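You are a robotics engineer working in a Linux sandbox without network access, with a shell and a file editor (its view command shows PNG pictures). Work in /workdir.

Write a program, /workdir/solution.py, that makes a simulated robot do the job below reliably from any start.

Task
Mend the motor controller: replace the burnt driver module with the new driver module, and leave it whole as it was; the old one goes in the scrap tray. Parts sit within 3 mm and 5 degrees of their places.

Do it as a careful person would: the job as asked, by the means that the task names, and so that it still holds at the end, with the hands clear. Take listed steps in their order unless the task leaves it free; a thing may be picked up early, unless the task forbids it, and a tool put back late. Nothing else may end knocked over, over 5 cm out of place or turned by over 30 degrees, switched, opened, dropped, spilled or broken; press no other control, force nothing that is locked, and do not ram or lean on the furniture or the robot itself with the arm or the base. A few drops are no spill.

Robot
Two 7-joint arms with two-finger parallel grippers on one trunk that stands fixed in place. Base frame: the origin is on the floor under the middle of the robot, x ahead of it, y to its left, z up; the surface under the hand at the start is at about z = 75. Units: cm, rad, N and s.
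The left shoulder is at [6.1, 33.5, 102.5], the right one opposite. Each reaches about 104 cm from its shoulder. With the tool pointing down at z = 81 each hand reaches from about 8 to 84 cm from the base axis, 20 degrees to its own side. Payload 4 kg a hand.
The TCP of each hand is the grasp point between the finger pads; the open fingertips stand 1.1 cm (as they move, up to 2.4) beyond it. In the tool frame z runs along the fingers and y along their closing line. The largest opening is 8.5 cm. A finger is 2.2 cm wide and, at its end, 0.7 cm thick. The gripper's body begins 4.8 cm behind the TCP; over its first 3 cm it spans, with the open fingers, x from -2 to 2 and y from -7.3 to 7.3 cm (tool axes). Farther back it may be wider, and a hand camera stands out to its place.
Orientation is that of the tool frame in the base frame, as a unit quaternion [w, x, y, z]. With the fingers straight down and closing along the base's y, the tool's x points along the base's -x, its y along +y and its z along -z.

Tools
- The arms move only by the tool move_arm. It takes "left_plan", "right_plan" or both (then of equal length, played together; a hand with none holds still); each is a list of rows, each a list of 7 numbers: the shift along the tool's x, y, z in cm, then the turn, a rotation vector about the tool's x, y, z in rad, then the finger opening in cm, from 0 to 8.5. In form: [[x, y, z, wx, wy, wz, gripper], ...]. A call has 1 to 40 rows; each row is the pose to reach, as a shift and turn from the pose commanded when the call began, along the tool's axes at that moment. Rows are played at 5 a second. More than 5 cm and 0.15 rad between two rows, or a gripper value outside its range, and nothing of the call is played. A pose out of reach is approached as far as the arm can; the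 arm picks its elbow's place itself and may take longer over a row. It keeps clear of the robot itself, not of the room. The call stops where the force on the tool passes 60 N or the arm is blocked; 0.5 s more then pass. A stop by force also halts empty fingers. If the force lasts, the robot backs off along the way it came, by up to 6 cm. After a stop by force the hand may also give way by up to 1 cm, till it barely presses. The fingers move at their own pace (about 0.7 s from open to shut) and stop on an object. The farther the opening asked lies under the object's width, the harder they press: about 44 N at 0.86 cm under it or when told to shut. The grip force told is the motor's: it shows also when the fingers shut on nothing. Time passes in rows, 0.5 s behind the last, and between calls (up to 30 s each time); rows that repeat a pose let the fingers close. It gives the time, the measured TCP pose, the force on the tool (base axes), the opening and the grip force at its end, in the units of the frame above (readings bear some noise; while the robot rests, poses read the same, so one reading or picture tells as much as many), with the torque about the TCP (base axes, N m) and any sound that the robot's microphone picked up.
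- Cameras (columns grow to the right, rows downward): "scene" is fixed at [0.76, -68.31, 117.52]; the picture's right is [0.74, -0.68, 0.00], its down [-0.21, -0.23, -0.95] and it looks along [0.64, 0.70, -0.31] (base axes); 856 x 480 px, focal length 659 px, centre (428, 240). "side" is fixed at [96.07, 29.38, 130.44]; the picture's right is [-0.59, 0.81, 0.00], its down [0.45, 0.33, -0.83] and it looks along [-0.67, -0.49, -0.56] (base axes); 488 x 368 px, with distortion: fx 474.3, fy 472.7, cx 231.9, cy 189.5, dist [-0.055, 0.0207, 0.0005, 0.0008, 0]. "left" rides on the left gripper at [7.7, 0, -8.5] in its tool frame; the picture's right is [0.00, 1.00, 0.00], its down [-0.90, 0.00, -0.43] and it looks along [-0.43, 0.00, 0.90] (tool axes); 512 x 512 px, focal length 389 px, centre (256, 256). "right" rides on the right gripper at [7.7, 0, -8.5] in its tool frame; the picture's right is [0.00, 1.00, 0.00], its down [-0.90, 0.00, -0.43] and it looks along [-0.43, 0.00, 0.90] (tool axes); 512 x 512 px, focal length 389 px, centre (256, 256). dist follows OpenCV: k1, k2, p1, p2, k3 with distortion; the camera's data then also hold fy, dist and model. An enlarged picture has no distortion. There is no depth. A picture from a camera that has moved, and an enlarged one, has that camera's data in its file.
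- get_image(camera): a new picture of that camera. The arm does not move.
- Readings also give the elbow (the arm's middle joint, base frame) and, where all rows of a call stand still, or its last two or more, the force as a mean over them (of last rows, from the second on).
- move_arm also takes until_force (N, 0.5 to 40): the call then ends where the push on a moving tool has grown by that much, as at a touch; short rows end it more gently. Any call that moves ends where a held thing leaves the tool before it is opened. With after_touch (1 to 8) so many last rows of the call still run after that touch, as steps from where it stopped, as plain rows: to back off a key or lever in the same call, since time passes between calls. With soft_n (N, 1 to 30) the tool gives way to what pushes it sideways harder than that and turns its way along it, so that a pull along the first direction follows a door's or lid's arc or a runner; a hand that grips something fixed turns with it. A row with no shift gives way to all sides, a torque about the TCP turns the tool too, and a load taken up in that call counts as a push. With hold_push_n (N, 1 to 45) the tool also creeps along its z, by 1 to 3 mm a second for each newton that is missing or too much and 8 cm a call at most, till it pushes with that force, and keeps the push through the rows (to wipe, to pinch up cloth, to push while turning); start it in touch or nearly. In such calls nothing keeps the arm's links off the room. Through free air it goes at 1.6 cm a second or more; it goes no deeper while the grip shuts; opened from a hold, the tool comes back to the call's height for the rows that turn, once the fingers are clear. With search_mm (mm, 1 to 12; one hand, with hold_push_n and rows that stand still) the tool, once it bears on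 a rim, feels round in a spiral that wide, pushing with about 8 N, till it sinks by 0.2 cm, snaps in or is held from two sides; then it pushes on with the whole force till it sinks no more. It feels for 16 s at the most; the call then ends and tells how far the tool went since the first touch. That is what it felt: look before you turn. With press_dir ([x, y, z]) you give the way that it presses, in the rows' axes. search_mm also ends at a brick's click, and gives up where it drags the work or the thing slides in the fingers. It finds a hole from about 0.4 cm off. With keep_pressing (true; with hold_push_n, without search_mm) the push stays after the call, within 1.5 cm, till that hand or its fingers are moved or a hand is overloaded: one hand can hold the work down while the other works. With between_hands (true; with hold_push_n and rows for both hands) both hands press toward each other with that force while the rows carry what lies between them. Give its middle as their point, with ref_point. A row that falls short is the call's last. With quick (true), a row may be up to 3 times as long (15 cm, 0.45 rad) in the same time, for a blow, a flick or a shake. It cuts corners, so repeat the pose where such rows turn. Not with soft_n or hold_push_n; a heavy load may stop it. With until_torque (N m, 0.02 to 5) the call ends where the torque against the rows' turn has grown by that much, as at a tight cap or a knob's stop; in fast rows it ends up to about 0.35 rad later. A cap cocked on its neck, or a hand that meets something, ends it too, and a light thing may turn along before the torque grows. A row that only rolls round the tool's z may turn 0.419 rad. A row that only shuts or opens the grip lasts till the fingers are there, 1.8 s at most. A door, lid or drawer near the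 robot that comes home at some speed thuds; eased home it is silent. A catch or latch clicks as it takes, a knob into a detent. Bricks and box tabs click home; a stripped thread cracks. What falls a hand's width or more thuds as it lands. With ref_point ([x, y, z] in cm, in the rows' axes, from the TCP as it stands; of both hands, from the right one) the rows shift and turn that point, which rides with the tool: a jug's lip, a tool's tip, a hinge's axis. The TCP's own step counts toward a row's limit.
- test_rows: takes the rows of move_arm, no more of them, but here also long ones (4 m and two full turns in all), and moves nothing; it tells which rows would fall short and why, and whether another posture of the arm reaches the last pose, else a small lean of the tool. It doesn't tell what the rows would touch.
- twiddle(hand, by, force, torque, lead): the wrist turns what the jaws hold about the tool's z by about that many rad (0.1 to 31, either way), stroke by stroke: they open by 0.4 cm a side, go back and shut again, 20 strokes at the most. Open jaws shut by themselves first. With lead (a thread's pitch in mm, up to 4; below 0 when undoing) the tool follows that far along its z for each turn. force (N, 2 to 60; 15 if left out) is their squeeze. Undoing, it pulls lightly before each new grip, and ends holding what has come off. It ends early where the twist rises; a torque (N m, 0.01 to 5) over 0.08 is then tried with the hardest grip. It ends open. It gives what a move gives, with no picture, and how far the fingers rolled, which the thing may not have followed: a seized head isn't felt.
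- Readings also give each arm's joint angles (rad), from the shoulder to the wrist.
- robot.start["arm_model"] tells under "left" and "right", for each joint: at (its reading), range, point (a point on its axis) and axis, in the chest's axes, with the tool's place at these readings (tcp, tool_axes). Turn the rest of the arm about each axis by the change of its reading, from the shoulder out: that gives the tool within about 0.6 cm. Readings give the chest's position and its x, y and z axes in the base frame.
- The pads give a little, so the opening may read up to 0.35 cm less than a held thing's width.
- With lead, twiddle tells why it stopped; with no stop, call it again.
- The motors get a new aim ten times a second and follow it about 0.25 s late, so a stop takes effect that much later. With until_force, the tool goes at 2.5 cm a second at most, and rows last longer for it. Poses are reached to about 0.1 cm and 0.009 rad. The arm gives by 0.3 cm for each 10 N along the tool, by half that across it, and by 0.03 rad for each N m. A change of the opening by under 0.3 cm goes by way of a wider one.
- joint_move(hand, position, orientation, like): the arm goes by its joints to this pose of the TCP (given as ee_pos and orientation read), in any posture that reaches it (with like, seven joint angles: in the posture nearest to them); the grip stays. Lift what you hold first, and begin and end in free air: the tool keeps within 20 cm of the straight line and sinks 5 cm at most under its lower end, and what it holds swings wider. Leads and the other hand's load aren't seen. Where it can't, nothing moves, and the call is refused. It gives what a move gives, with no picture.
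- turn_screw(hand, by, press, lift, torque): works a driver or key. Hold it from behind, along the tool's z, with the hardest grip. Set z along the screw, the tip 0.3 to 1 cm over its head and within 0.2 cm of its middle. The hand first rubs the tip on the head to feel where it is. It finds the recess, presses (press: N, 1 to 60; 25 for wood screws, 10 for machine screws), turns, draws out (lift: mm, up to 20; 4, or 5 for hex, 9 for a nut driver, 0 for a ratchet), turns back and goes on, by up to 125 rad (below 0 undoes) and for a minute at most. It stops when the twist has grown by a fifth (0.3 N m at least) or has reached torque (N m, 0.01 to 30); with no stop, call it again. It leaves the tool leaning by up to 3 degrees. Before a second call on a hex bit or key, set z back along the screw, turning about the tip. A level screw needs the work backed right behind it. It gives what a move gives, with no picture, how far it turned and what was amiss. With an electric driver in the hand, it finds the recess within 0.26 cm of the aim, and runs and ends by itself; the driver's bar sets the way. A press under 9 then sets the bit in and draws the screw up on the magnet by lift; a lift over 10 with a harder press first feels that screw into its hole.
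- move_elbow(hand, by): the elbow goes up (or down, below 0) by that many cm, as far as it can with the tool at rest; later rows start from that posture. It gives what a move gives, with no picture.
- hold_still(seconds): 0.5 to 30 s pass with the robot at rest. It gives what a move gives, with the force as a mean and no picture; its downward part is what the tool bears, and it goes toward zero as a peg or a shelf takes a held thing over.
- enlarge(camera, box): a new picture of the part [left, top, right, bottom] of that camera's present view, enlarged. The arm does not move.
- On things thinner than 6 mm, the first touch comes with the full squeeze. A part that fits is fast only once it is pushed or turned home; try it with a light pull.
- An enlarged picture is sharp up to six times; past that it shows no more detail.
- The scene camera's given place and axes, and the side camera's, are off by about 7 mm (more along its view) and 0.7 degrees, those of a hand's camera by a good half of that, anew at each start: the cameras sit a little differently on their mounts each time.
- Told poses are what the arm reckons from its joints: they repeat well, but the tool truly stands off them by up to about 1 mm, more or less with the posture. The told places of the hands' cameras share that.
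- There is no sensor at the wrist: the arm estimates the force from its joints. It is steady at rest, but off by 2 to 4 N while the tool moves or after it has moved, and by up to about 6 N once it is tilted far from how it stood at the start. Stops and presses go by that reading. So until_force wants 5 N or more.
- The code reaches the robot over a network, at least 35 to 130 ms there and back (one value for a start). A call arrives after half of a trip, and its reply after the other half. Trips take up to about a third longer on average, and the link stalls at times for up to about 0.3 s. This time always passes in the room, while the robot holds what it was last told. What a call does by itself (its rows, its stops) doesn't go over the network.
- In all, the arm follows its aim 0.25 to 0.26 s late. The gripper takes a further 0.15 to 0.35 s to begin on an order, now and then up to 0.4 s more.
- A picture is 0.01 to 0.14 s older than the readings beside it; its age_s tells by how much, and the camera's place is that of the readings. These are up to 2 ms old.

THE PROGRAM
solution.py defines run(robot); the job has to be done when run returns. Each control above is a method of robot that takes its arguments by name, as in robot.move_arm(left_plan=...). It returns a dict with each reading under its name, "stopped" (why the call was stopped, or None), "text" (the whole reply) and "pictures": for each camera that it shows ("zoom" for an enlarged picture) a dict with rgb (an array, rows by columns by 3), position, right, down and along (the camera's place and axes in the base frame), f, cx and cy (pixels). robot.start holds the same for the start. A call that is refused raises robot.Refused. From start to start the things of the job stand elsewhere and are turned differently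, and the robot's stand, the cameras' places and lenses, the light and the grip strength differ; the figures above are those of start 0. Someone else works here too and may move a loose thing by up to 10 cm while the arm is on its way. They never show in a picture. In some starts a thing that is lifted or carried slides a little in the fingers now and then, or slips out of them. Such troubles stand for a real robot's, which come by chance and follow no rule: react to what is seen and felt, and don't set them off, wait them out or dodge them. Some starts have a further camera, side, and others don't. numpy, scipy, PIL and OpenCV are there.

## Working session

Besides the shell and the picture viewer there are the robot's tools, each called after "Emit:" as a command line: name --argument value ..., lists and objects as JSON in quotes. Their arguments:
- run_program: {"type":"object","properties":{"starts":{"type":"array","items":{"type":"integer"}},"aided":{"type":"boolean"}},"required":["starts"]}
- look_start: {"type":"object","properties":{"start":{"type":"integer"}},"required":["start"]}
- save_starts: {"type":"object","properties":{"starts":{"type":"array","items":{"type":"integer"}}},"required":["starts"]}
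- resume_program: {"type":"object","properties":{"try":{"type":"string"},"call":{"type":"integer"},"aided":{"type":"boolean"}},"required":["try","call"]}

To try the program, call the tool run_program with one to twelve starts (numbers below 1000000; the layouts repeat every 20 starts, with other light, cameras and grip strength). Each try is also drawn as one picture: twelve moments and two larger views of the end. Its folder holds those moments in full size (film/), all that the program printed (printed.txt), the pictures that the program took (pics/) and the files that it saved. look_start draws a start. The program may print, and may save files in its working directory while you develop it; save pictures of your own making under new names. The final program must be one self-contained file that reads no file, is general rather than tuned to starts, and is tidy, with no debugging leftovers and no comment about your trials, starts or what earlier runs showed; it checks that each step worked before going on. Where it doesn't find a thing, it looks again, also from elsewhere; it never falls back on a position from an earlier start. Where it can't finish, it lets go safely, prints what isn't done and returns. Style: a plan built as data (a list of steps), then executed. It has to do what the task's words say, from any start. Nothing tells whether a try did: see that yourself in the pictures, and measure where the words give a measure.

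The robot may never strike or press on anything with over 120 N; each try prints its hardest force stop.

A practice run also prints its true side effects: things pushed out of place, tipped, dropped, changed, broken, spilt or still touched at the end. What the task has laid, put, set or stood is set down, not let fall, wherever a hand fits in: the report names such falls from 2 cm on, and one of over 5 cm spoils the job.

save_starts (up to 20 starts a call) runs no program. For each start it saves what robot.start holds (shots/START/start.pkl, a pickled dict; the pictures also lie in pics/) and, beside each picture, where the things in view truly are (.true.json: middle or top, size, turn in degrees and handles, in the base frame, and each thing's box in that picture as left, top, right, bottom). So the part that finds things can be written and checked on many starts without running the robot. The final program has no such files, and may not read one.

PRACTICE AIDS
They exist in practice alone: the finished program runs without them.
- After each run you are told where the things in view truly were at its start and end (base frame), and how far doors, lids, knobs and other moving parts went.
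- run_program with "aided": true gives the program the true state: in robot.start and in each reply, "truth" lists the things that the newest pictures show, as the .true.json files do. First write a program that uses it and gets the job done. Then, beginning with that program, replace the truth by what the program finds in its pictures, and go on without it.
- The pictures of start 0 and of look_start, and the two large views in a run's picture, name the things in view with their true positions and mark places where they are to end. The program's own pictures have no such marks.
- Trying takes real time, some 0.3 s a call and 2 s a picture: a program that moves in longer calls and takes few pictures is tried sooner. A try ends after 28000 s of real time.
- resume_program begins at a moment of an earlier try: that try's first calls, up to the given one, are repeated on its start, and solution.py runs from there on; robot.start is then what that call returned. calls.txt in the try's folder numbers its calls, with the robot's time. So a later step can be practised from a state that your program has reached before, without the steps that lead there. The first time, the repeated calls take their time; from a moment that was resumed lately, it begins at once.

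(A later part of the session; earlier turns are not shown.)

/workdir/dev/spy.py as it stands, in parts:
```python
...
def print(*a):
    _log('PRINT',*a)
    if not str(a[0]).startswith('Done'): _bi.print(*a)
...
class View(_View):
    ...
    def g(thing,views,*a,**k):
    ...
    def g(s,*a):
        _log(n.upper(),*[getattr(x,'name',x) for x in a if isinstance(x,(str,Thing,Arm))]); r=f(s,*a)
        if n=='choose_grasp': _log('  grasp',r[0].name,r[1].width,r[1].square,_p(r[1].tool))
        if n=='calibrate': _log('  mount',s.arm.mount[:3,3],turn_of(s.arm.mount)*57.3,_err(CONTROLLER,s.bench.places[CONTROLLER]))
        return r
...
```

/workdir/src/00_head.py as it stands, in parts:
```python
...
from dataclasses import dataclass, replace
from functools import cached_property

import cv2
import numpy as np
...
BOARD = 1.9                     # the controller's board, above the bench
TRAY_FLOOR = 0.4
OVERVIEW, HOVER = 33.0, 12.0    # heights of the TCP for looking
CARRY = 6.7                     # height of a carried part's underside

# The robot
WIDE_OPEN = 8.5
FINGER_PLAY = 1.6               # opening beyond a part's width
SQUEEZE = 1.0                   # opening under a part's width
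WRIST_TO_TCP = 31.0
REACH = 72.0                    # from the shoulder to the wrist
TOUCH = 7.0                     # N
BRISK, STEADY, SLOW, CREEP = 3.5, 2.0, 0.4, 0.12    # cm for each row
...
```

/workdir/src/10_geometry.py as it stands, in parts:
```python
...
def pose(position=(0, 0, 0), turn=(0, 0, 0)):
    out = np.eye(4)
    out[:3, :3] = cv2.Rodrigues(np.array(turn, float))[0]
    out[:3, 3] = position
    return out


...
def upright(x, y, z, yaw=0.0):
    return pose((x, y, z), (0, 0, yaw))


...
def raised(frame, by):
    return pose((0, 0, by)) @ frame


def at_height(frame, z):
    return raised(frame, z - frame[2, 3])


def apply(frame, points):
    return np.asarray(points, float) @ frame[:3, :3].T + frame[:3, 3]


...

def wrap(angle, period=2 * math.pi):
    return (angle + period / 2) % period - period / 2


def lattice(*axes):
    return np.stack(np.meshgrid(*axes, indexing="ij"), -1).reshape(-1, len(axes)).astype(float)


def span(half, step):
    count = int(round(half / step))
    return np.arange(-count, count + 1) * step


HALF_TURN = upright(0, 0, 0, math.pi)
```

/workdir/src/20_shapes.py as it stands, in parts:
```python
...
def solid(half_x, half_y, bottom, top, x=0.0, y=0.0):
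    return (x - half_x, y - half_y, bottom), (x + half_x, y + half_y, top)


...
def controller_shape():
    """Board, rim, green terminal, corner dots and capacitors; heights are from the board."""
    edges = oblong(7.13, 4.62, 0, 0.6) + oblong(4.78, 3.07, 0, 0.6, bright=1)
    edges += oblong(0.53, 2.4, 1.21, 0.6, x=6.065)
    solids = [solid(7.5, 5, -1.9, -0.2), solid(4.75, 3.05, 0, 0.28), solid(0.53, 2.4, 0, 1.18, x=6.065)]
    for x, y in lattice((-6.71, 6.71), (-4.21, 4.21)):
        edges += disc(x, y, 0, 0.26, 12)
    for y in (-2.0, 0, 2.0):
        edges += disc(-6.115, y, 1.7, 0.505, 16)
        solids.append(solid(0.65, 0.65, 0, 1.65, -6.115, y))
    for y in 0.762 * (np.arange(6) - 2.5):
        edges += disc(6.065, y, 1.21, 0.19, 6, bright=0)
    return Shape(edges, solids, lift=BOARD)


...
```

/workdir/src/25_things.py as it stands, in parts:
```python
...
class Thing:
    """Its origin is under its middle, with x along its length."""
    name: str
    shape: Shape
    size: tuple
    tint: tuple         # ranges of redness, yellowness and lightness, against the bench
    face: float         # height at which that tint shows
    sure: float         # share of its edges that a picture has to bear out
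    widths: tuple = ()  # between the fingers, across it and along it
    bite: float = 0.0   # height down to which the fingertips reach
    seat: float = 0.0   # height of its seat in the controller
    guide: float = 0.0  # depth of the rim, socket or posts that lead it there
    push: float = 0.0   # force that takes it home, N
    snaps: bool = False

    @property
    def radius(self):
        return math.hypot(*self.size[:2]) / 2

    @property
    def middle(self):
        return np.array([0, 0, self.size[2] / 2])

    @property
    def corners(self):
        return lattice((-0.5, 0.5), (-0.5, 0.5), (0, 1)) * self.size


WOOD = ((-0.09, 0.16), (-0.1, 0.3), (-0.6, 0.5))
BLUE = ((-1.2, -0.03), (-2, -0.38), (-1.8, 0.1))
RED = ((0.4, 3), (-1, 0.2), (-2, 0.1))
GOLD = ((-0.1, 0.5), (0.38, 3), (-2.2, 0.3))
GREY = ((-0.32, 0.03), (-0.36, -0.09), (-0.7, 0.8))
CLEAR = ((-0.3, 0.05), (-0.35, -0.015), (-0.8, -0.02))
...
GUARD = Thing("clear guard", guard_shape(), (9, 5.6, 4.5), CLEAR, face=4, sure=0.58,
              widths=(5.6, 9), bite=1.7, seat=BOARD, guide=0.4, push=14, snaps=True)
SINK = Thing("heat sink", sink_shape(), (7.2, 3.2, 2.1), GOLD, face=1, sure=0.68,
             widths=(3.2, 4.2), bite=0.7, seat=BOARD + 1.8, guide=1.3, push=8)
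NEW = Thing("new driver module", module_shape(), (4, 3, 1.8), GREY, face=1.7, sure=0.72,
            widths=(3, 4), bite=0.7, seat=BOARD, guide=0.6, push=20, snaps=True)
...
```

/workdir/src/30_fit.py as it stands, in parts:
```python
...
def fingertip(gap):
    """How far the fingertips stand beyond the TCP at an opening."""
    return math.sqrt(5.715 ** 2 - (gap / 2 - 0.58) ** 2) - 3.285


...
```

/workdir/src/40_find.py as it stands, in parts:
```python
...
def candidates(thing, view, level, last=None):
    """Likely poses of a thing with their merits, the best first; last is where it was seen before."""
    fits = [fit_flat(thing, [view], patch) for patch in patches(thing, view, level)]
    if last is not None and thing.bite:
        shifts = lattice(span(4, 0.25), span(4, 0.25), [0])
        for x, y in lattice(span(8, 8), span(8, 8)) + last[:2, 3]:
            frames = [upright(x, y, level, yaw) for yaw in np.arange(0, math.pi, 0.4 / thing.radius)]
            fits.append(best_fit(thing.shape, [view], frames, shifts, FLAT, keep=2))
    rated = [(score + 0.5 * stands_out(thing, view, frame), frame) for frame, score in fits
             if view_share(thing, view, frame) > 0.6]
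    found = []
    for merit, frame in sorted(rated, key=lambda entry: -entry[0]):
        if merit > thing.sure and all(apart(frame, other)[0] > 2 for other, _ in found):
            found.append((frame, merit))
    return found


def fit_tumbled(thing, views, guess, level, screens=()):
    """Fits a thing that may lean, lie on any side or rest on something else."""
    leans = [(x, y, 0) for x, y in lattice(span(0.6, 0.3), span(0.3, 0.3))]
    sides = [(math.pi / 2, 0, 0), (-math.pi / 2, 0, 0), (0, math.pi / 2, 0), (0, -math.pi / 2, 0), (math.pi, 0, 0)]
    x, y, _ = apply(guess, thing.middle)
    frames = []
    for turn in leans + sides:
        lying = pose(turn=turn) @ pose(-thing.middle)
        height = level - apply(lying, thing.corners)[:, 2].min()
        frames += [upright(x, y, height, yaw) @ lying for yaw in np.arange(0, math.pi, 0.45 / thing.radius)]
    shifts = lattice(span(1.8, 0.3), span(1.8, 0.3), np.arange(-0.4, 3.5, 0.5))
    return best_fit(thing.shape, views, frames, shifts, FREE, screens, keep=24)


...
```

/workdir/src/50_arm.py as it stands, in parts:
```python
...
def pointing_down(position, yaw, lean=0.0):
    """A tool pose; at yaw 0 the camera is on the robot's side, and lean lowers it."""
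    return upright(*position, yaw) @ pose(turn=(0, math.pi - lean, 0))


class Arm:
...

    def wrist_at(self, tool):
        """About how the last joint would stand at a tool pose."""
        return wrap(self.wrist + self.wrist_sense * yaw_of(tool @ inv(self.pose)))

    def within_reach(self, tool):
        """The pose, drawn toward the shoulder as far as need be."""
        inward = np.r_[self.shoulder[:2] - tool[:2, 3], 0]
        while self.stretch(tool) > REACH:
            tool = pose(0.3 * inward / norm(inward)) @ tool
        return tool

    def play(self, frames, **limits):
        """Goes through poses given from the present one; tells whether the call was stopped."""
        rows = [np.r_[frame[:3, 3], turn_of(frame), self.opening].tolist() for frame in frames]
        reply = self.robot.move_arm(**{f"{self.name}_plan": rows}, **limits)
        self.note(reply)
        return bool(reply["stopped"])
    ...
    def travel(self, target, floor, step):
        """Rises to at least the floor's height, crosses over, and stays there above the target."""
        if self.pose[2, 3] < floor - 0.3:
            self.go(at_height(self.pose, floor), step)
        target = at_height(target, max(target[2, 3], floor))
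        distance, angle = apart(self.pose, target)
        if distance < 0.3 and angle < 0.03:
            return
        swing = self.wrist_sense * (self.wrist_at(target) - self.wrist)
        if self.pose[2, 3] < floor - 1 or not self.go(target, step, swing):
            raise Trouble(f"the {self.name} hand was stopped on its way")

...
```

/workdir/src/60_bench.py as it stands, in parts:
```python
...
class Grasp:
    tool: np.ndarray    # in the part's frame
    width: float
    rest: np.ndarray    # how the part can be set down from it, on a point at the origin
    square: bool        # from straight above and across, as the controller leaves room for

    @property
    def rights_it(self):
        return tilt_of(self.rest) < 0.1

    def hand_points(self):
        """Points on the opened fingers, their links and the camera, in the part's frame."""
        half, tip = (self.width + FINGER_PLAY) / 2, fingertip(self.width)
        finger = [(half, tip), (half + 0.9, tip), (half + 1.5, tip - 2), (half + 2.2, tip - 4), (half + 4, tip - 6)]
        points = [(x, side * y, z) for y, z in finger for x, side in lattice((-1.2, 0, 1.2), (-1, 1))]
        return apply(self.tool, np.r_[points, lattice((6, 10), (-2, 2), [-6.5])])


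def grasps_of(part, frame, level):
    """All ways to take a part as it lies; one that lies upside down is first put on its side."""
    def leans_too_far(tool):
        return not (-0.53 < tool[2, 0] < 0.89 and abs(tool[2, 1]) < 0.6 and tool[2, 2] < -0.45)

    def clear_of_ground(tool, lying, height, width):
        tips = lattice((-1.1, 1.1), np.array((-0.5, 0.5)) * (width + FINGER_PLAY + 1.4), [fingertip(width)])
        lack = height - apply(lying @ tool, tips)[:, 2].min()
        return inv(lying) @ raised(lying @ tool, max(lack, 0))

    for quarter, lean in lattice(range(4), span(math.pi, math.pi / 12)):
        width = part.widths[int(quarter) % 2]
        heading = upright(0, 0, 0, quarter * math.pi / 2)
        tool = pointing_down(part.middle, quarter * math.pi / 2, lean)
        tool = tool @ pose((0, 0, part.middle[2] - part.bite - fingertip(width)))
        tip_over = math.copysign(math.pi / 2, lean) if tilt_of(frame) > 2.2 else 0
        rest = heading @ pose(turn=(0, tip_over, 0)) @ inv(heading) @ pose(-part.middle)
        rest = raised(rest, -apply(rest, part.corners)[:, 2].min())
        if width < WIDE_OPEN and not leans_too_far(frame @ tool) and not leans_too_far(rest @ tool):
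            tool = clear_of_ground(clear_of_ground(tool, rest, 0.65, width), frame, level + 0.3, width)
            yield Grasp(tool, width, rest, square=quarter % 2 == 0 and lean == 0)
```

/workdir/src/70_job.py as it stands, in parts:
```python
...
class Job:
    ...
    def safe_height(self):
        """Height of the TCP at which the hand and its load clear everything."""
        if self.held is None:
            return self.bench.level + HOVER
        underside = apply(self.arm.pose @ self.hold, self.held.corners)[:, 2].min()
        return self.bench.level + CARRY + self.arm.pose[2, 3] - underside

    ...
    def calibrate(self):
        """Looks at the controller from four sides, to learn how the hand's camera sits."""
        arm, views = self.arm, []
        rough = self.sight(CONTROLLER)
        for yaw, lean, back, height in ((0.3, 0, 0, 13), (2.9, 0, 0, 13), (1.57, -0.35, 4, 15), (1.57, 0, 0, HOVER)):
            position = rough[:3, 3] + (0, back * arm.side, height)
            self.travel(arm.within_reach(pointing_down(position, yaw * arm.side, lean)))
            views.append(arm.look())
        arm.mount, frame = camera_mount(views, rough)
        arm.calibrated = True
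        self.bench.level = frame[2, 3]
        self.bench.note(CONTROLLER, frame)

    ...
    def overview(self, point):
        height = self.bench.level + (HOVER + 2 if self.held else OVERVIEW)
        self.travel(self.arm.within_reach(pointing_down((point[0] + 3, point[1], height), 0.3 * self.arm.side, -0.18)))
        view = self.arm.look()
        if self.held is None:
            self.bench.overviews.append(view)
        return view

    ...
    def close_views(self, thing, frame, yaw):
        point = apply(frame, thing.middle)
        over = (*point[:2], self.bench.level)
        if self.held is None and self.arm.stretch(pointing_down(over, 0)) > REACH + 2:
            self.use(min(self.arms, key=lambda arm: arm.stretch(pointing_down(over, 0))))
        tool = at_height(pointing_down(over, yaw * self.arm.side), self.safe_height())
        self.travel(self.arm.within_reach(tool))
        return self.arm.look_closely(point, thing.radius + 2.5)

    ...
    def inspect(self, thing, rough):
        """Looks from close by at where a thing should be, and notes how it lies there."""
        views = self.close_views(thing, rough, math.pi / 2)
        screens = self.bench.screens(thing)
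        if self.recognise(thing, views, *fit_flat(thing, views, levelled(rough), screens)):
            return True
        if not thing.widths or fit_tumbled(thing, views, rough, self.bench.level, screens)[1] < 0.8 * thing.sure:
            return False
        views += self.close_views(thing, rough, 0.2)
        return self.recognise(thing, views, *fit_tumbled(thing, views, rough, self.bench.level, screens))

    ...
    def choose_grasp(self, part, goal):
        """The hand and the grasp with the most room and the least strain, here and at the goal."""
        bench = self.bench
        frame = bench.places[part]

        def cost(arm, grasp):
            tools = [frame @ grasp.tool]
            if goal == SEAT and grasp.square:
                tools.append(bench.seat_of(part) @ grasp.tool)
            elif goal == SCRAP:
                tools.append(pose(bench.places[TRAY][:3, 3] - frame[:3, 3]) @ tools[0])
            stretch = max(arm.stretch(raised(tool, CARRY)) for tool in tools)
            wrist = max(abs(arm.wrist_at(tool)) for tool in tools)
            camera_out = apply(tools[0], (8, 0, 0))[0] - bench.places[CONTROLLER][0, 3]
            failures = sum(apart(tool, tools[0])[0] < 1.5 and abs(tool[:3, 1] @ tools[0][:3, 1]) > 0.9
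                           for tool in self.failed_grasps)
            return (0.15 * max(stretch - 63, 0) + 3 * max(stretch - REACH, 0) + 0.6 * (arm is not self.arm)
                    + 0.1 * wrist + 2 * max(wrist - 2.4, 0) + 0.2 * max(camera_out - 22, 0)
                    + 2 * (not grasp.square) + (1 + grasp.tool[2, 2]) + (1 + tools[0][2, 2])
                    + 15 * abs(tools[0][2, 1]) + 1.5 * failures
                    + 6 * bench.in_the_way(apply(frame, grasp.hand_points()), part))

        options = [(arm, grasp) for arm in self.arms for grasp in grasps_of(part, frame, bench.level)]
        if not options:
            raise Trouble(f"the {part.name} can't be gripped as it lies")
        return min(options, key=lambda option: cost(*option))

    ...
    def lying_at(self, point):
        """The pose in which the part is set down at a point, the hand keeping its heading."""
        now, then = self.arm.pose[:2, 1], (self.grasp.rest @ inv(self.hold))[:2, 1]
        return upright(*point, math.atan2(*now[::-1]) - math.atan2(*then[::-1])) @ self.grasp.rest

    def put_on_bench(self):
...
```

```bash
cd /workdir; grep -H fit_held runs/011_*/log.txt | awk '{for(i=1;i<=NF;i++) if($i=="moved" && ($(i+1)>0.25 || $(i+2)>0.04)) print}' | sed 's/  */ /g' | cut -c6-200; python - <<'EOF'
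s=open('/workdir/src/50_arm.py').read()
a=s.index('    def wrist_at'); b=s.index('    def within_reach')
s=s[:a]+'''    def wrist_at(self, tool):
        """About how the last joint would stand at a tool pose."""
        now, then = (math.atan2(*(frame[:3, 3] - self.shoulder)[1::-1]) for frame in (self.pose, tool))
        return wrap(self.wrist + self.wrist_sense * (swing_between(self.pose, tool) - then + now))

    def ease(self, tool):
        """The swing about the vertical that keeps a tool pose clear of the last joint's stops."""
        wrist = self.wrist_at(tool)
        return self.wrist_sense * (np.clip(wrist, -EASY_WRIST, EASY_WRIST) - wrist)

    def viewpoint(self, position, yaw, lean=0.0):
        """A pose to look from, as near to the one asked for as is easy; yaw is toward the arm's own side."""
        yaw = yaw * self.side + self.ease(pointing_down(position, yaw * self.side, lean))
        return self.within_reach(pointing_down(position, yaw, lean))

'''+s[b:]
s=s.replace('''        swing = self.wrist_sense * (self.wrist_at(target) - self.wrist)
''','''        swing = self.wrist_sense * (self.wrist_at(target) - self.wrist)
        swing += wrap(swing_between(self.pose, target) - swing)
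''')
open('/workdir/src/50_arm.py','w').write(s)

s=open('/workdir/src/10_geometry.py').read()
s=s.replace('''def wrap(''','''def swing_between(a, b):
    """How far one pose is turned from another about the vertical."""
    *_, z, w = Rotation.from_matrix(b[:3, :3] @ a[:3, :3].T).as_quat()
    return 2 * math.atan2(z, w)


def wrap(''')
s=s.replace('''HALF_TURN = upright(0, 0, 0, math.pi)
''','''HALF_TURN = upright(0, 0, 0, math.pi)
CUBE_TURNS = [pose(turn=turn).round() for turn in Rotation.create_group("O").as_rotvec()]
ON_EACH_FACE = [pose(turn=np.multiply(turn, math.pi / 2)).round()
                for turn in ((0, 0, 0), (1, 0, 0), (-1, 0, 0), (0, 1, 0), (0, -1, 0), (2, 0, 0))]
''')
open('/workdir/src/10_geometry.py','w').write(s)

s=open('/workdir/src/00_head.py').read()
s=s.replace("TOUCH = 7.0 ","EASY_WRIST = 2.3                # rad; the last joint's stops are at about 3\nTOUCH = 7.0 ")
open('/workdir/src/00_head.py','w').write(s)

s=open('/workdir/src/25_things.py').read()
s=s.replace("    widths: tuple = ()  # between the fingers, across it and along it\n","")
for w in("(5.6, 9)","(3.2, 4.2)","(3, 4)"): s=s.replace(f"widths={w}, ","")
s=s.replace('''    @property
    def radius''','''    @property
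    def is_part(self):
        return self.seat > 0

    @property
    def radius''')
s=s.replace('''* self.size

''','''* self.size

    def lying(self, turn):
        """Its pose when it is turned so and lies on a point at the origin."""
        frame = turn @ pose(-self.middle)
        return raised(frame, -apply(frame, self.corners)[:, 2].min())

''',1)
open('/workdir/src/25_things.py','w').write(s)

s=open('/workdir/src/20_shapes.py').read()
s=s.replace('''    for x, y in lattice((-6.71''','''    solids += [solid(1.75, 1.15, 0, 0.45)] + [solid(0.25, 0.25, 0, 3.1, x) for x in (-3, 3)]
    for x, y in lattice((-6.71''')
open('/workdir/src/20_shapes.py','w').write(s)

s=open('/workdir/src/40_find.py').read()
s=s.replace("thing.bite","thing.is_part")
a=s.index('    leans = [(x'); b=s.index('    shifts = lattice(span(1.8, 0.3)')
s=s[:a]+'''    leans = [pose(turn=turn) for turn in lattice(span(0.6, 0.3), span(0.6, 0.3), [0]) if norm(turn) < 0.7]
    x, y, _ = apply(guess, thing.middle)
    frames = [upright(x, y, level, yaw) @ thing.lying(turn)
              for turn in leans + ON_EACH_FACE[1:] for yaw in np.arange(0, math.pi, 0.45 / thing.radius)]
'''+s[b:]
open('/workdir/src/40_find.py','w').write(s)

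s=open('/workdir/src/60_bench.py').read()
a=s.index('    @property\n    def rights_it'); b=s.index('    def hand_points')
s=s[:a]+s[b:]
s=s.replace('''    square: bool  ''','''    regrasps: int       # how many more it then takes to stand it upright
    square: bool  ''')
a=s.index('def grasps_of')
s=s[:a]+'''def leans_too_far(tool):
    """Whether the hand or its camera would come too near the bench."""
    return not (-0.53 < tool[2, 0] < 0.89 and abs(tool[2, 1]) < 0.72 and tool[2, 2] < -0.45)


def lifted_clear(tool, width, lying, height):
    """A grasp, shifted up till the fingertips stay above a height when the part lies so."""
    half = (width + FINGER_PLAY) / 2 + 0.7
    tips = apply(lying @ tool, lattice((-1.1, 1.1), (-half, half), [fingertip(width)]))
    return inv(lying) @ raised(lying @ tool, max(height - tips[:, 2].min(), 0))


def grasps_of(part, frame):
    """All ways to take a part as it lies and to set it down on one of its faces."""
    ground = apply(frame, part.corners)[:, 2].min()
    for turn, lean in product(CUBE_TURNS, np.arange(-2, 4) * math.pi / 12):
        tool = pose(part.middle) @ turn @ pose(turn=(0, lean, 0))
        width = abs(tool[:3, 1]) @ part.size
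        if part is SINK and tool[0, 1] and tool[2, 2] < -0.4:
            width = FIN_LENGTH
        if width > WIDE_OPEN or leans_too_far(frame @ tool):
            continue
        entry = 1 / max(2 * abs(tool[:3, 2]) / part.size)
        tool = tool @ pose((0, 0, min(part.middle[2] - part.bite, PAD_LENGTH - entry) - fingertip(width)))
        for face in ON_EACH_FACE:
            rest = part.lying(face)
            if not leans_too_far(rest @ tool):
                on_side = face[2, 1] and part.size[0] > WIDE_OPEN
                regrasps = 2 if on_side else 1 - face[2, 2]
                clear = lifted_clear(lifted_clear(tool, width, rest, 0.68), width, frame, ground + 0.4)
                yield Grasp(clear, width, rest, regrasps, square=bool(tool[1, 1] and tool[2, 2] < -0.99))


'''
open('/workdir/src/60_bench.py','w').write(s)
s=open('/workdir/src/00_head.py').read()
s=s.replace("from functools import cached_property\n","from functools import cached_property\nfrom itertools import product\n").replace("TRAY_FLOOR = 0.4\n","TRAY_FLOOR = 0.4\nFIN_LENGTH = 4.2\n").replace("WIDE_OPEN = 8.5\n","WIDE_OPEN = 8.5\nPAD_LENGTH = 2.8                # as much of a finger as is laid against a part\n")
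open('/workdir/src/00_head.py','w').write(s)

s=open('/workdir/src/70_job.py').read()
s=s.replace("thing.widths","thing.is_part")
s=s.replace("self.travel(arm.within_reach(pointing_down(position, yaw * arm.side, lean)))","self.travel(arm.viewpoint(position, yaw, lean))")
s=s.replace("self.travel(self.arm.within_reach(pointing_down((point[0] + 3, point[1], height), 0.3 * self.arm.side, -0.18)))","self.travel(self.arm.viewpoint((point[0] + 3, point[1], height), 0.3, -0.18))")
s=s.replace('''        tool = at_height(pointing_down(over, yaw * self.arm.side), self.safe_height())
        self.travel(self.arm.within_reach(tool))
''','''        self.travel(self.arm.viewpoint((*point[:2], self.safe_height()), yaw))
''')
s=s.replace("grasps_of(part, frame, bench.level)","grasps_of(part, frame)")
s=s.replace("2 * max(wrist - 2.4, 0)","3 * max(wrist - EASY_WRIST, 0)")
s=s.replace("+ 15 * abs(tools[0][2, 1]) + 1.5 * failures","+ 5 * grasp.regrasps + apply(grasp.rest, part.middle)[2] + 2 * abs(grasp.tool[2, 1])\n                    + 12 * abs(tools[0][2, 1]) + 1.5 * failures")
s=s.replace('''        now, then = self.arm.pose[:2, 1], (self.grasp.rest @ inv(self.hold))[:2, 1]
        return upright(*point, math.atan2(*now[::-1]) - math.atan2(*then[::-1])) @ self.grasp.rest
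''','''        tool = self.grasp.rest @ inv(self.hold)
        yaw = swing_between(tool, self.arm.pose)
        return upright(*point, yaw + self.arm.ease(upright(*point, yaw) @ tool)) @ self.grasp.rest
''').replace("the hand keeping its heading.","the hand swinging no more than need be.")
s=s.replace('''            return self.bench.level + HOVER
''','''            tops = [apply(frame, thing.corners)[:, 2].max() + 5 for thing, frame in self.bench.places.items()]
            return max([self.bench.level + HOVER] + tops)
''')
open('/workdir/src/70_job.py','w').write(s)
EOF
dev/build.sh; cat > /tmp/t.py <<'EOF'
exec(open('/workdir/dev/common.py').read())
for p in(NEW,SINK,GUARD):
    for f in ON_EACH_FACE:
        G=list(grasps_of(p,p.lying(f))); b=min(G,key=lambda g:(g.regrasps,not g.square))
        print(p.name,f[2,:3],len(G),sum(g.square for g in G),b.regrasps,b.width,(p.lying(f)@b.tool)[:3,3],(b.rest@b.tool)[:3,3])
EOF
python /tmp/t.py
```

```text
011_start7/log.txt: fit_held new driver module v169 score 0.93 [51.42 -11.51 81.37 y-89.8 t0.9] moved 0.44 0.015 err [-0.08 -0.02 0.07] y0.2 (t0)
1371 solution.py
new driver module [0. 0. 1.] 36 2 0.0 3.0 [0.    0.    3.055] [0.    0.    3.055]
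new driver module [0. 1. 0.] 36 0 0.0 4.0 [ 0.    -1.858  3.276] [0.    1.776 2.758]
new driver module [ 0. -1.  0.] 36 0 0.0 4.0 [0.    1.858 3.276] [ 0.    -1.776  2.758]
new driver module [-1.  0.  0.] 36 0 0.0 3.0 [2.37  0.    3.078] [-1.078  0.     3.27 ]
new driver module [1. 0. 0.] 36 0 0.0 3.0 [-2.37   0.     3.078] [1.078 0.    3.27 ]
new driver module [ 0.  0. -1.] 36 0 1.0 3.0 [-1.078  0.     2.99 ] [-2.09   0.     3.078]
heat sink [0. 0. 1.] 36 2 0.0 3.2 [0.    0.    3.038] [0.    0.    3.038]
heat sink [0. 1. 0.] 36 0 0.0 4.2 [ 0.    -1.695  3.223] [0.    1.623 2.745]
heat sink [ 0. -1.  0.] 36 0 0.0 4.2 [0.    1.695 3.223] [ 0.    -1.623  2.745]
heat sink [-1.  0.  0.] 36 0 0.0 3.2 [2.205 0.    4.594] [-0.994  0.     3.255]
heat sink [1. 0. 0.] 36 0 0.0 3.2 [-2.205  0.     4.594] [0.994 0.    3.255]
heat sink [ 0.  0. -1.] 36 0 1.0 3.2 [-0.994  0.     2.975] [-1.925  0.     4.594]
clear guard [0. 0. 1.] 18 2 0.0 5.6 [0.    0.    3.681] [0.    0.    3.681]
clear guard [0. 1. 0.] 18 0 1.0 4.5 [-3.964  0.     5.088] [0.    2.288 8.464]
clear guard [ 0. -1.  0.] 18 0 1.0 4.5 [3.964 0.    5.088] [ 0.    -2.288  8.464]
clear guard [-1.  0.  0.] 36 0 0.0 5.6 [1.541 0.    5.39 ] [-0.89   0.     3.791]
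clear guard [1. 0. 0.] 36 0 0.0 5.6 [-1.541  0.     5.39 ] [0.89  0.    3.791]
clear guard [ 0.  0. -1.] 18 0 1.0 5.6 [-0.89   0.     3.791] [-1.541  0.     5.39 ]
```

```bash
cd /workdir && ls && wc -l src/*.py && cat src/00_head.py src/10_geometry.py src/20_shapes.py src/25_things.py
```

```text
__pycache__
dev
pics
runs
shots
solution.py
src
start0
summ.py
   51 src/00_head.py
   73 src/10_geometry.py
  138 src/20_shapes.py
   70 src/25_things.py
  199 src/30_fit.py
  111 src/40_find.py
  159 src/50_arm.py
  106 src/60_bench.py
  390 src/70_job.py
 1297 total
"""Replaces the burnt driver module of a motor controller.

The guard and the heat sink come off, the burnt module goes into the scrap tray, the new
one into the socket, and the heat sink and the guard go back on. Things are found by
fitting their shapes to the edges in the hand cameras' pictures. Lengths are in cm.
"""
import math
from copy import copy
from dataclasses import dataclass, replace
from functools import cached_property
from itertools import product

import cv2
import numpy as np
from numpy.linalg import inv, norm
from scipy.spatial.transform import Rotation

# The work place
WORK_AREA = (52.0, 0.0, 75.0)   # about the middle of the bench in front of the robot
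BOARD = 1.9                     # the controller's board, above the bench
TRAY_FLOOR = 0.4
FIN_LENGTH = 4.2
OVERVIEW, HOVER = 33.0, 12.0    # heights of the TCP for looking
CARRY = 6.7                     # height of a carried part's underside

# The robot
WIDE_OPEN = 8.5
PAD_LENGTH = 2.8                # as much of a finger as is laid against a part
FINGER_PLAY = 1.6               # opening beyond a part's width
SQUEEZE = 1.0                   # opening under a part's width
WRIST_TO_TCP = 31.0
REACH = 72.0                    # from the shoulder to the wrist
EASY_WRIST = 2.3                # rad; the last joint's stops are at about 3
TOUCH = 7.0                     # N
BRISK, STEADY, SLOW, CREEP = 3.5, 2.0, 0.4, 0.12    # cm for each row

# Fitting: how far off an edge is sought, round by round
FAR = (0.9, 0.6, 0.4, 0.25, 0.15, 0.1)
NEAR = (0.35, 0.2, 0.12, 0.1)
FAINT_EDGE = 0.025

# Fitting: how far a pose may shift along and turn about its own axes
FREE = (1, 1, 1, 0.3, 0.3, 0.3)
LEVEL = (1, 1, 1, 0.003, 0.003, 0.2)
FLAT = (1, 1, 0.02, 0.003, 0.003, 0.2)
GRIPPED = (0.3, 0.1, 0.01, 0.002, 0.002, 0.02)
SLIDING = (0.5, 0.1, 0.5, 0.002, 0.2, 0.02)

ROUNDS = 10                     # of looking and acting, for each step of the plan


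# --------------------------------------------------------------------------
# Geometry: poses are 4 x 4 matrices, lengths are cm
# --------------------------------------------------------------------------

def pose(position=(0, 0, 0), turn=(0, 0, 0)):
    out = np.eye(4)
    out[:3, :3] = cv2.Rodrigues(np.array(turn, float))[0]
    out[:3, 3] = position
    return out


def turn_of(frame):
    return Rotation.from_matrix(frame[:3, :3]).as_rotvec()


def yaw_of(frame):
    return math.atan2(frame[1, 0], frame[0, 0])


def tilt_of(frame):
    return math.acos(np.clip(frame[2, 2], -1, 1))


def upright(x, y, z, yaw=0.0):
    return pose((x, y, z), (0, 0, yaw))


def levelled(frame):
    return upright(*frame[:3, 3], yaw_of(frame))


def raised(frame, by):
    return pose((0, 0, by)) @ frame


def at_height(frame, z):
    return raised(frame, z - frame[2, 3])


def apply(frame, points):
    return np.asarray(points, float) @ frame[:3, :3].T + frame[:3, 3]


def apart(a, b):
    """Distance and angle between two poses."""
    return norm(a[:3, 3] - b[:3, 3]), norm(turn_of(inv(a) @ b))


def swing_between(a, b):
    """How far one pose is turned from another about the vertical."""
    *_, z, w = Rotation.from_matrix(b[:3, :3] @ a[:3, :3].T).as_quat()
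    return 2 * math.atan2(z, w)


def wrap(angle, period=2 * math.pi):
    return (angle + period / 2) % period - period / 2


def lattice(*axes):
    return np.stack(np.meshgrid(*axes, indexing="ij"), -1).reshape(-1, len(axes)).astype(float)


def span(half, step):
    count = int(round(half / step))
    return np.arange(-count, count + 1) * step


HALF_TURN = upright(0, 0, 0, math.pi)
CUBE_TURNS = [pose(turn=turn).round() for turn in Rotation.create_group("O").as_rotvec()]
ON_EACH_FACE = [pose(turn=np.multiply(turn, math.pi / 2)).round()
                for turn in ((0, 0, 0), (1, 0, 0), (-1, 0, 0), (0, 1, 0), (0, -1, 0), (2, 0, 0))]


# --------------------------------------------------------------------------
# Shapes of the things, as edges that show in a picture
# --------------------------------------------------------------------------

def line(start, end, step, bright=(0, 0, 0)):
    """Edge samples: point, half of the stretch it stands for, way to the brighter side."""
    start, end = np.array(start, float), np.array(end, float)
    count = max(int(round(norm(end - start) / step)), 1)
    run = (end - start) / (count + 0.5)
    return [np.r_[start + (k + 0.75) * run, run / 2, bright] for k in range(count)]


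def oblong(half_x, half_y, z, step, x=0.0, y=0.0, bright=0):
    """Level outline; bright is 1 if it is brighter outside, -1 if inside."""
    ring = np.array([(1, 1), (-1, 1), (-1, -1), (1, -1), (1, 1)])
    ends = [(x + a * half_x, y + b * half_y, z) for a, b in ring]
    return [row for k in range(4)
            for row in line(ends[k], ends[k + 1], step, np.r_[ring[k] + ring[k + 1], 0] * bright)]


def block(half_x, half_y, bottom, top, step, x=0.0, y=0.0):
    rows = oblong(half_x, half_y, bottom, step, x, y) + oblong(half_x, half_y, top, step, x, y)
    for a, b in lattice((x - half_x, x + half_x), (y - half_y, y + half_y)):
        rows += line((a, b, bottom), (a, b, top), step)
    return rows


def disc(x, y, z, radius, count, bright=-1):
    rows = []
    for angle in np.arange(count) * 2 * math.pi / count:
        c, s = math.cos(angle), math.sin(angle)
        rows.append([x + radius * c, y + radius * s, z,
                     -0.2 * radius * s, 0.2 * radius * c, 0, bright * c, bright * s, 0])
    return rows


def solid(half_x, half_y, bottom, top, x=0.0, y=0.0):
    return (x - half_x, y - half_y, bottom), (x + half_x, y + half_y, top)


class Shape:
    """Edge samples, and the opaque boxes that can hide them."""

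    def __init__(self, edges, solids=(), lift=0.0):
        points, self.runs, self.bright = np.split(np.array(edges, float), 3, axis=1)
        self.points = points + (0, 0, lift)
        self.solids = np.reshape(solids, (-1, 2, 3)) + (0, 0, lift)

    def shows(self, view, frame):
        return ~view.hidden(apply(frame, self.points), frame, self.solids)


class Panes(Shape):
    """Clear slabs: they hide nothing, and only the outline of each one shows."""

    def __init__(self, slabs, step):
        edges, faces = [], []
        for low, high in np.array(slabs):
            middle, half = (low + high) / 2, (high - low) / 2
            for row in block(*half[:2], low[2], high[2], step, *middle[:2]):
                if norm(row[3:6]) > step / 4:
                    edges.append(row)
                    faces.append(np.trunc(1.001 * (row[:3] - middle) / half))
        super().__init__(edges)
        self.faces = np.array(faces)

    def shows(self, view, frame):
        to_eye = apply(inv(frame), view.pose[:3, 3]) - self.points
        return (to_eye * self.faces > 0).sum(1) == 1



def controller_shape():
    """Board, rim, green terminal, corner dots and capacitors; heights are from the board."""
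    edges = oblong(7.13, 4.62, 0, 0.6) + oblong(4.78, 3.07, 0, 0.6, bright=1)
    edges += oblong(0.53, 2.4, 1.21, 0.6, x=6.065)
    solids = [solid(7.5, 5, -1.9, -0.2), solid(4.75, 3.05, 0, 0.28), solid(0.53, 2.4, 0, 1.18, x=6.065)]
    solids += [solid(1.75, 1.15, 0, 0.45)] + [solid(0.25, 0.25, 0, 3.1, x) for x in (-3, 3)]
    for x, y in lattice((-6.71, 6.71), (-4.21, 4.21)):
        edges += disc(x, y, 0, 0.26, 12)
    for y in (-2.0, 0, 2.0):
        edges += disc(-6.115, y, 1.7, 0.505, 16)
        solids.append(solid(0.65, 0.65, 0, 1.65, -6.115, y))
    for y in 0.762 * (np.arange(6) - 2.5):
        edges += disc(6.065, y, 1.21, 0.19, 6, bright=0)
    return Shape(edges, solids, lift=BOARD)


def sink_shape():
    edges = []
    for side in (-1, 1):
        edges += disc(3.005 * side, 0, 0.48, 0.375, 12, bright=0)
        edges += line((-2, 1.6 * side, 2.08), (2, 1.6 * side, 2.08), 0.3)
        for z in (0, 0.48):
            edges += line((3.6 * side, -1.5, z), (3.6 * side, 1.5, z), 0.2)
        for end in (-1, 1):
            edges += line((2.1 * end, 1.6 * side, 0.5), (2.1 * end, 1.6 * side, 2), 0.3)
            for z in (0, 0.48):
                edges += line((2.1 * end, 1.6 * side, z), (3.5 * end, 1.6 * side, z), 0.25)
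        for y in span(1.515, 0.505):
            edges += line((2.1 * side, y - 0.06, 2.08), (2.1 * side, y + 0.06, 2.08), 0.06)
        for y in span(1.01, 0.505) + 0.084 * side:
            edges += line((-2, y, 2.08), (2, y, 2.08), 1.3)
    return Shape(edges, [solid(3.59, 1.59, 0.01, 0.47), solid(2.09, 1.59, 0.01, 2.07)])


def module_shape():
    """A grey body over a black plug."""
    edges = block(1.985, 1.487, 0.63, 1.78, 0.2) + oblong(1.5, 0.9, 0.6, 0.3, bright=1)
    return Shape(edges, [solid(1.98, 1.48, 0.63, 1.78), solid(1.5, 0.9, 0, 0.6)])


def guard_shape():
    slabs = [solid(4.5, 2.8, 4.25, 4.5)]
    for side in (-1, 1):
        slabs += [solid(4.5, 0.125, 0, 4.5, y=2.675 * side), solid(0.125, 2.8, 0, 4.5, x=4.375 * side)]
    return Panes(slabs, 0.6)


def tray_shape():
    """The straight stretches of its rim, and its walls."""
    edges, walls = [], []
    for side in (-1, 1):
        edges += line((-3.6, 4.22 * side, 1.9), (3.6, 4.22 * side, 1.9), 0.4)
        edges += line((4.97 * side, -2.9, 1.9), (4.97 * side, 2.9, 1.9), 0.4)
        walls += [solid(4.9, 0.15, 0, 1.85, y=4.05 * side), solid(0.15, 4.15, 0, 1.85, x=4.8 * side)]
    return Shape(edges, walls)


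def fingers_shape():
    """Outline of the wide open fingertips, in the tool's frame."""
    edges = []
    for y in (-WIDE_OPEN / 2, WIDE_OPEN / 2):
        edges += line((-1.046, y, -2.3), (-1.046, y, 0.4), 0.2, (-1, 0, 0))
        edges += line((-0.6, y, 1.0), (0.6, y, 1.0), 0.15, (0, 0, 1))
    return Shape(edges)


# --------------------------------------------------------------------------
# The things and the plan
# --------------------------------------------------------------------------

@dataclass(frozen=True, eq=False)
class Thing:
    """Its origin is under its middle, with x along its length."""
    name: str
    shape: Shape
    size: tuple
    tint: tuple         # ranges of redness, yellowness and lightness, against the bench
    face: float         # height at which that tint shows
    sure: float         # share of its edges that a picture has to bear out
    bite: float = 0.0   # height down to which the fingertips reach
    seat: float = 0.0   # height of its seat in the controller
    guide: float = 0.0  # depth of the rim, socket or posts that lead it there
    push: float = 0.0   # force that takes it home, N
    snaps: bool = False

    @property
    def is_part(self):
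        return self.seat > 0

    @property
    def radius(self):
        return math.hypot(*self.size[:2]) / 2

    @property
    def middle(self):
        return np.array([0, 0, self.size[2] / 2])

    @property
    def corners(self):
        return lattice((-0.5, 0.5), (-0.5, 0.5), (0, 1)) * self.size

    def lying(self, turn):
        """Its pose when it is turned so and lies on a point at the origin."""
        frame = turn @ pose(-self.middle)
        return raised(frame, -apply(frame, self.corners)[:, 2].min())


WOOD = ((-0.09, 0.16), (-0.1, 0.3), (-0.6, 0.5))
BLUE = ((-1.2, -0.03), (-2, -0.38), (-1.8, 0.1))
RED = ((0.4, 3), (-1, 0.2), (-2, 0.1))
GOLD = ((-0.1, 0.5), (0.38, 3), (-2.2, 0.3))
GREY = ((-0.32, 0.03), (-0.36, -0.09), (-0.7, 0.8))
CLEAR = ((-0.3, 0.05), (-0.35, -0.015), (-0.8, -0.02))

CONTROLLER = Thing("motor controller", controller_shape(), (15, 10, 3.6), BLUE, face=BOARD, sure=0.62)
TRAY = Thing("scrap tray", tray_shape(), (10, 8.5, 2), RED, face=1.6, sure=0.5)
GUARD = Thing("clear guard", guard_shape(), (9, 5.6, 4.5), CLEAR, face=4, sure=0.58,
              bite=1.7, seat=BOARD, guide=0.4, push=14, snaps=True)
SINK = Thing("heat sink", sink_shape(), (7.2, 3.2, 2.1), GOLD, face=1, sure=0.68,
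             bite=0.7, seat=BOARD + 1.8, guide=1.3, push=8)
NEW = Thing("new driver module", module_shape(), (4, 3, 1.8), GREY, face=1.7, sure=0.72,
            bite=0.7, seat=BOARD, guide=0.6, push=20, snaps=True)
BURNT = replace(NEW, name="burnt driver module")

BENCH, SCRAP, SEAT = "aside on the bench", "into the scrap tray", "onto its seat"

PLAN = [
    (GUARD, BENCH),
    (SINK, BENCH),
    (BURNT, SCRAP),
    (NEW, SEAT),
    (SINK, SEAT),
    (GUARD, SEAT),
]
```

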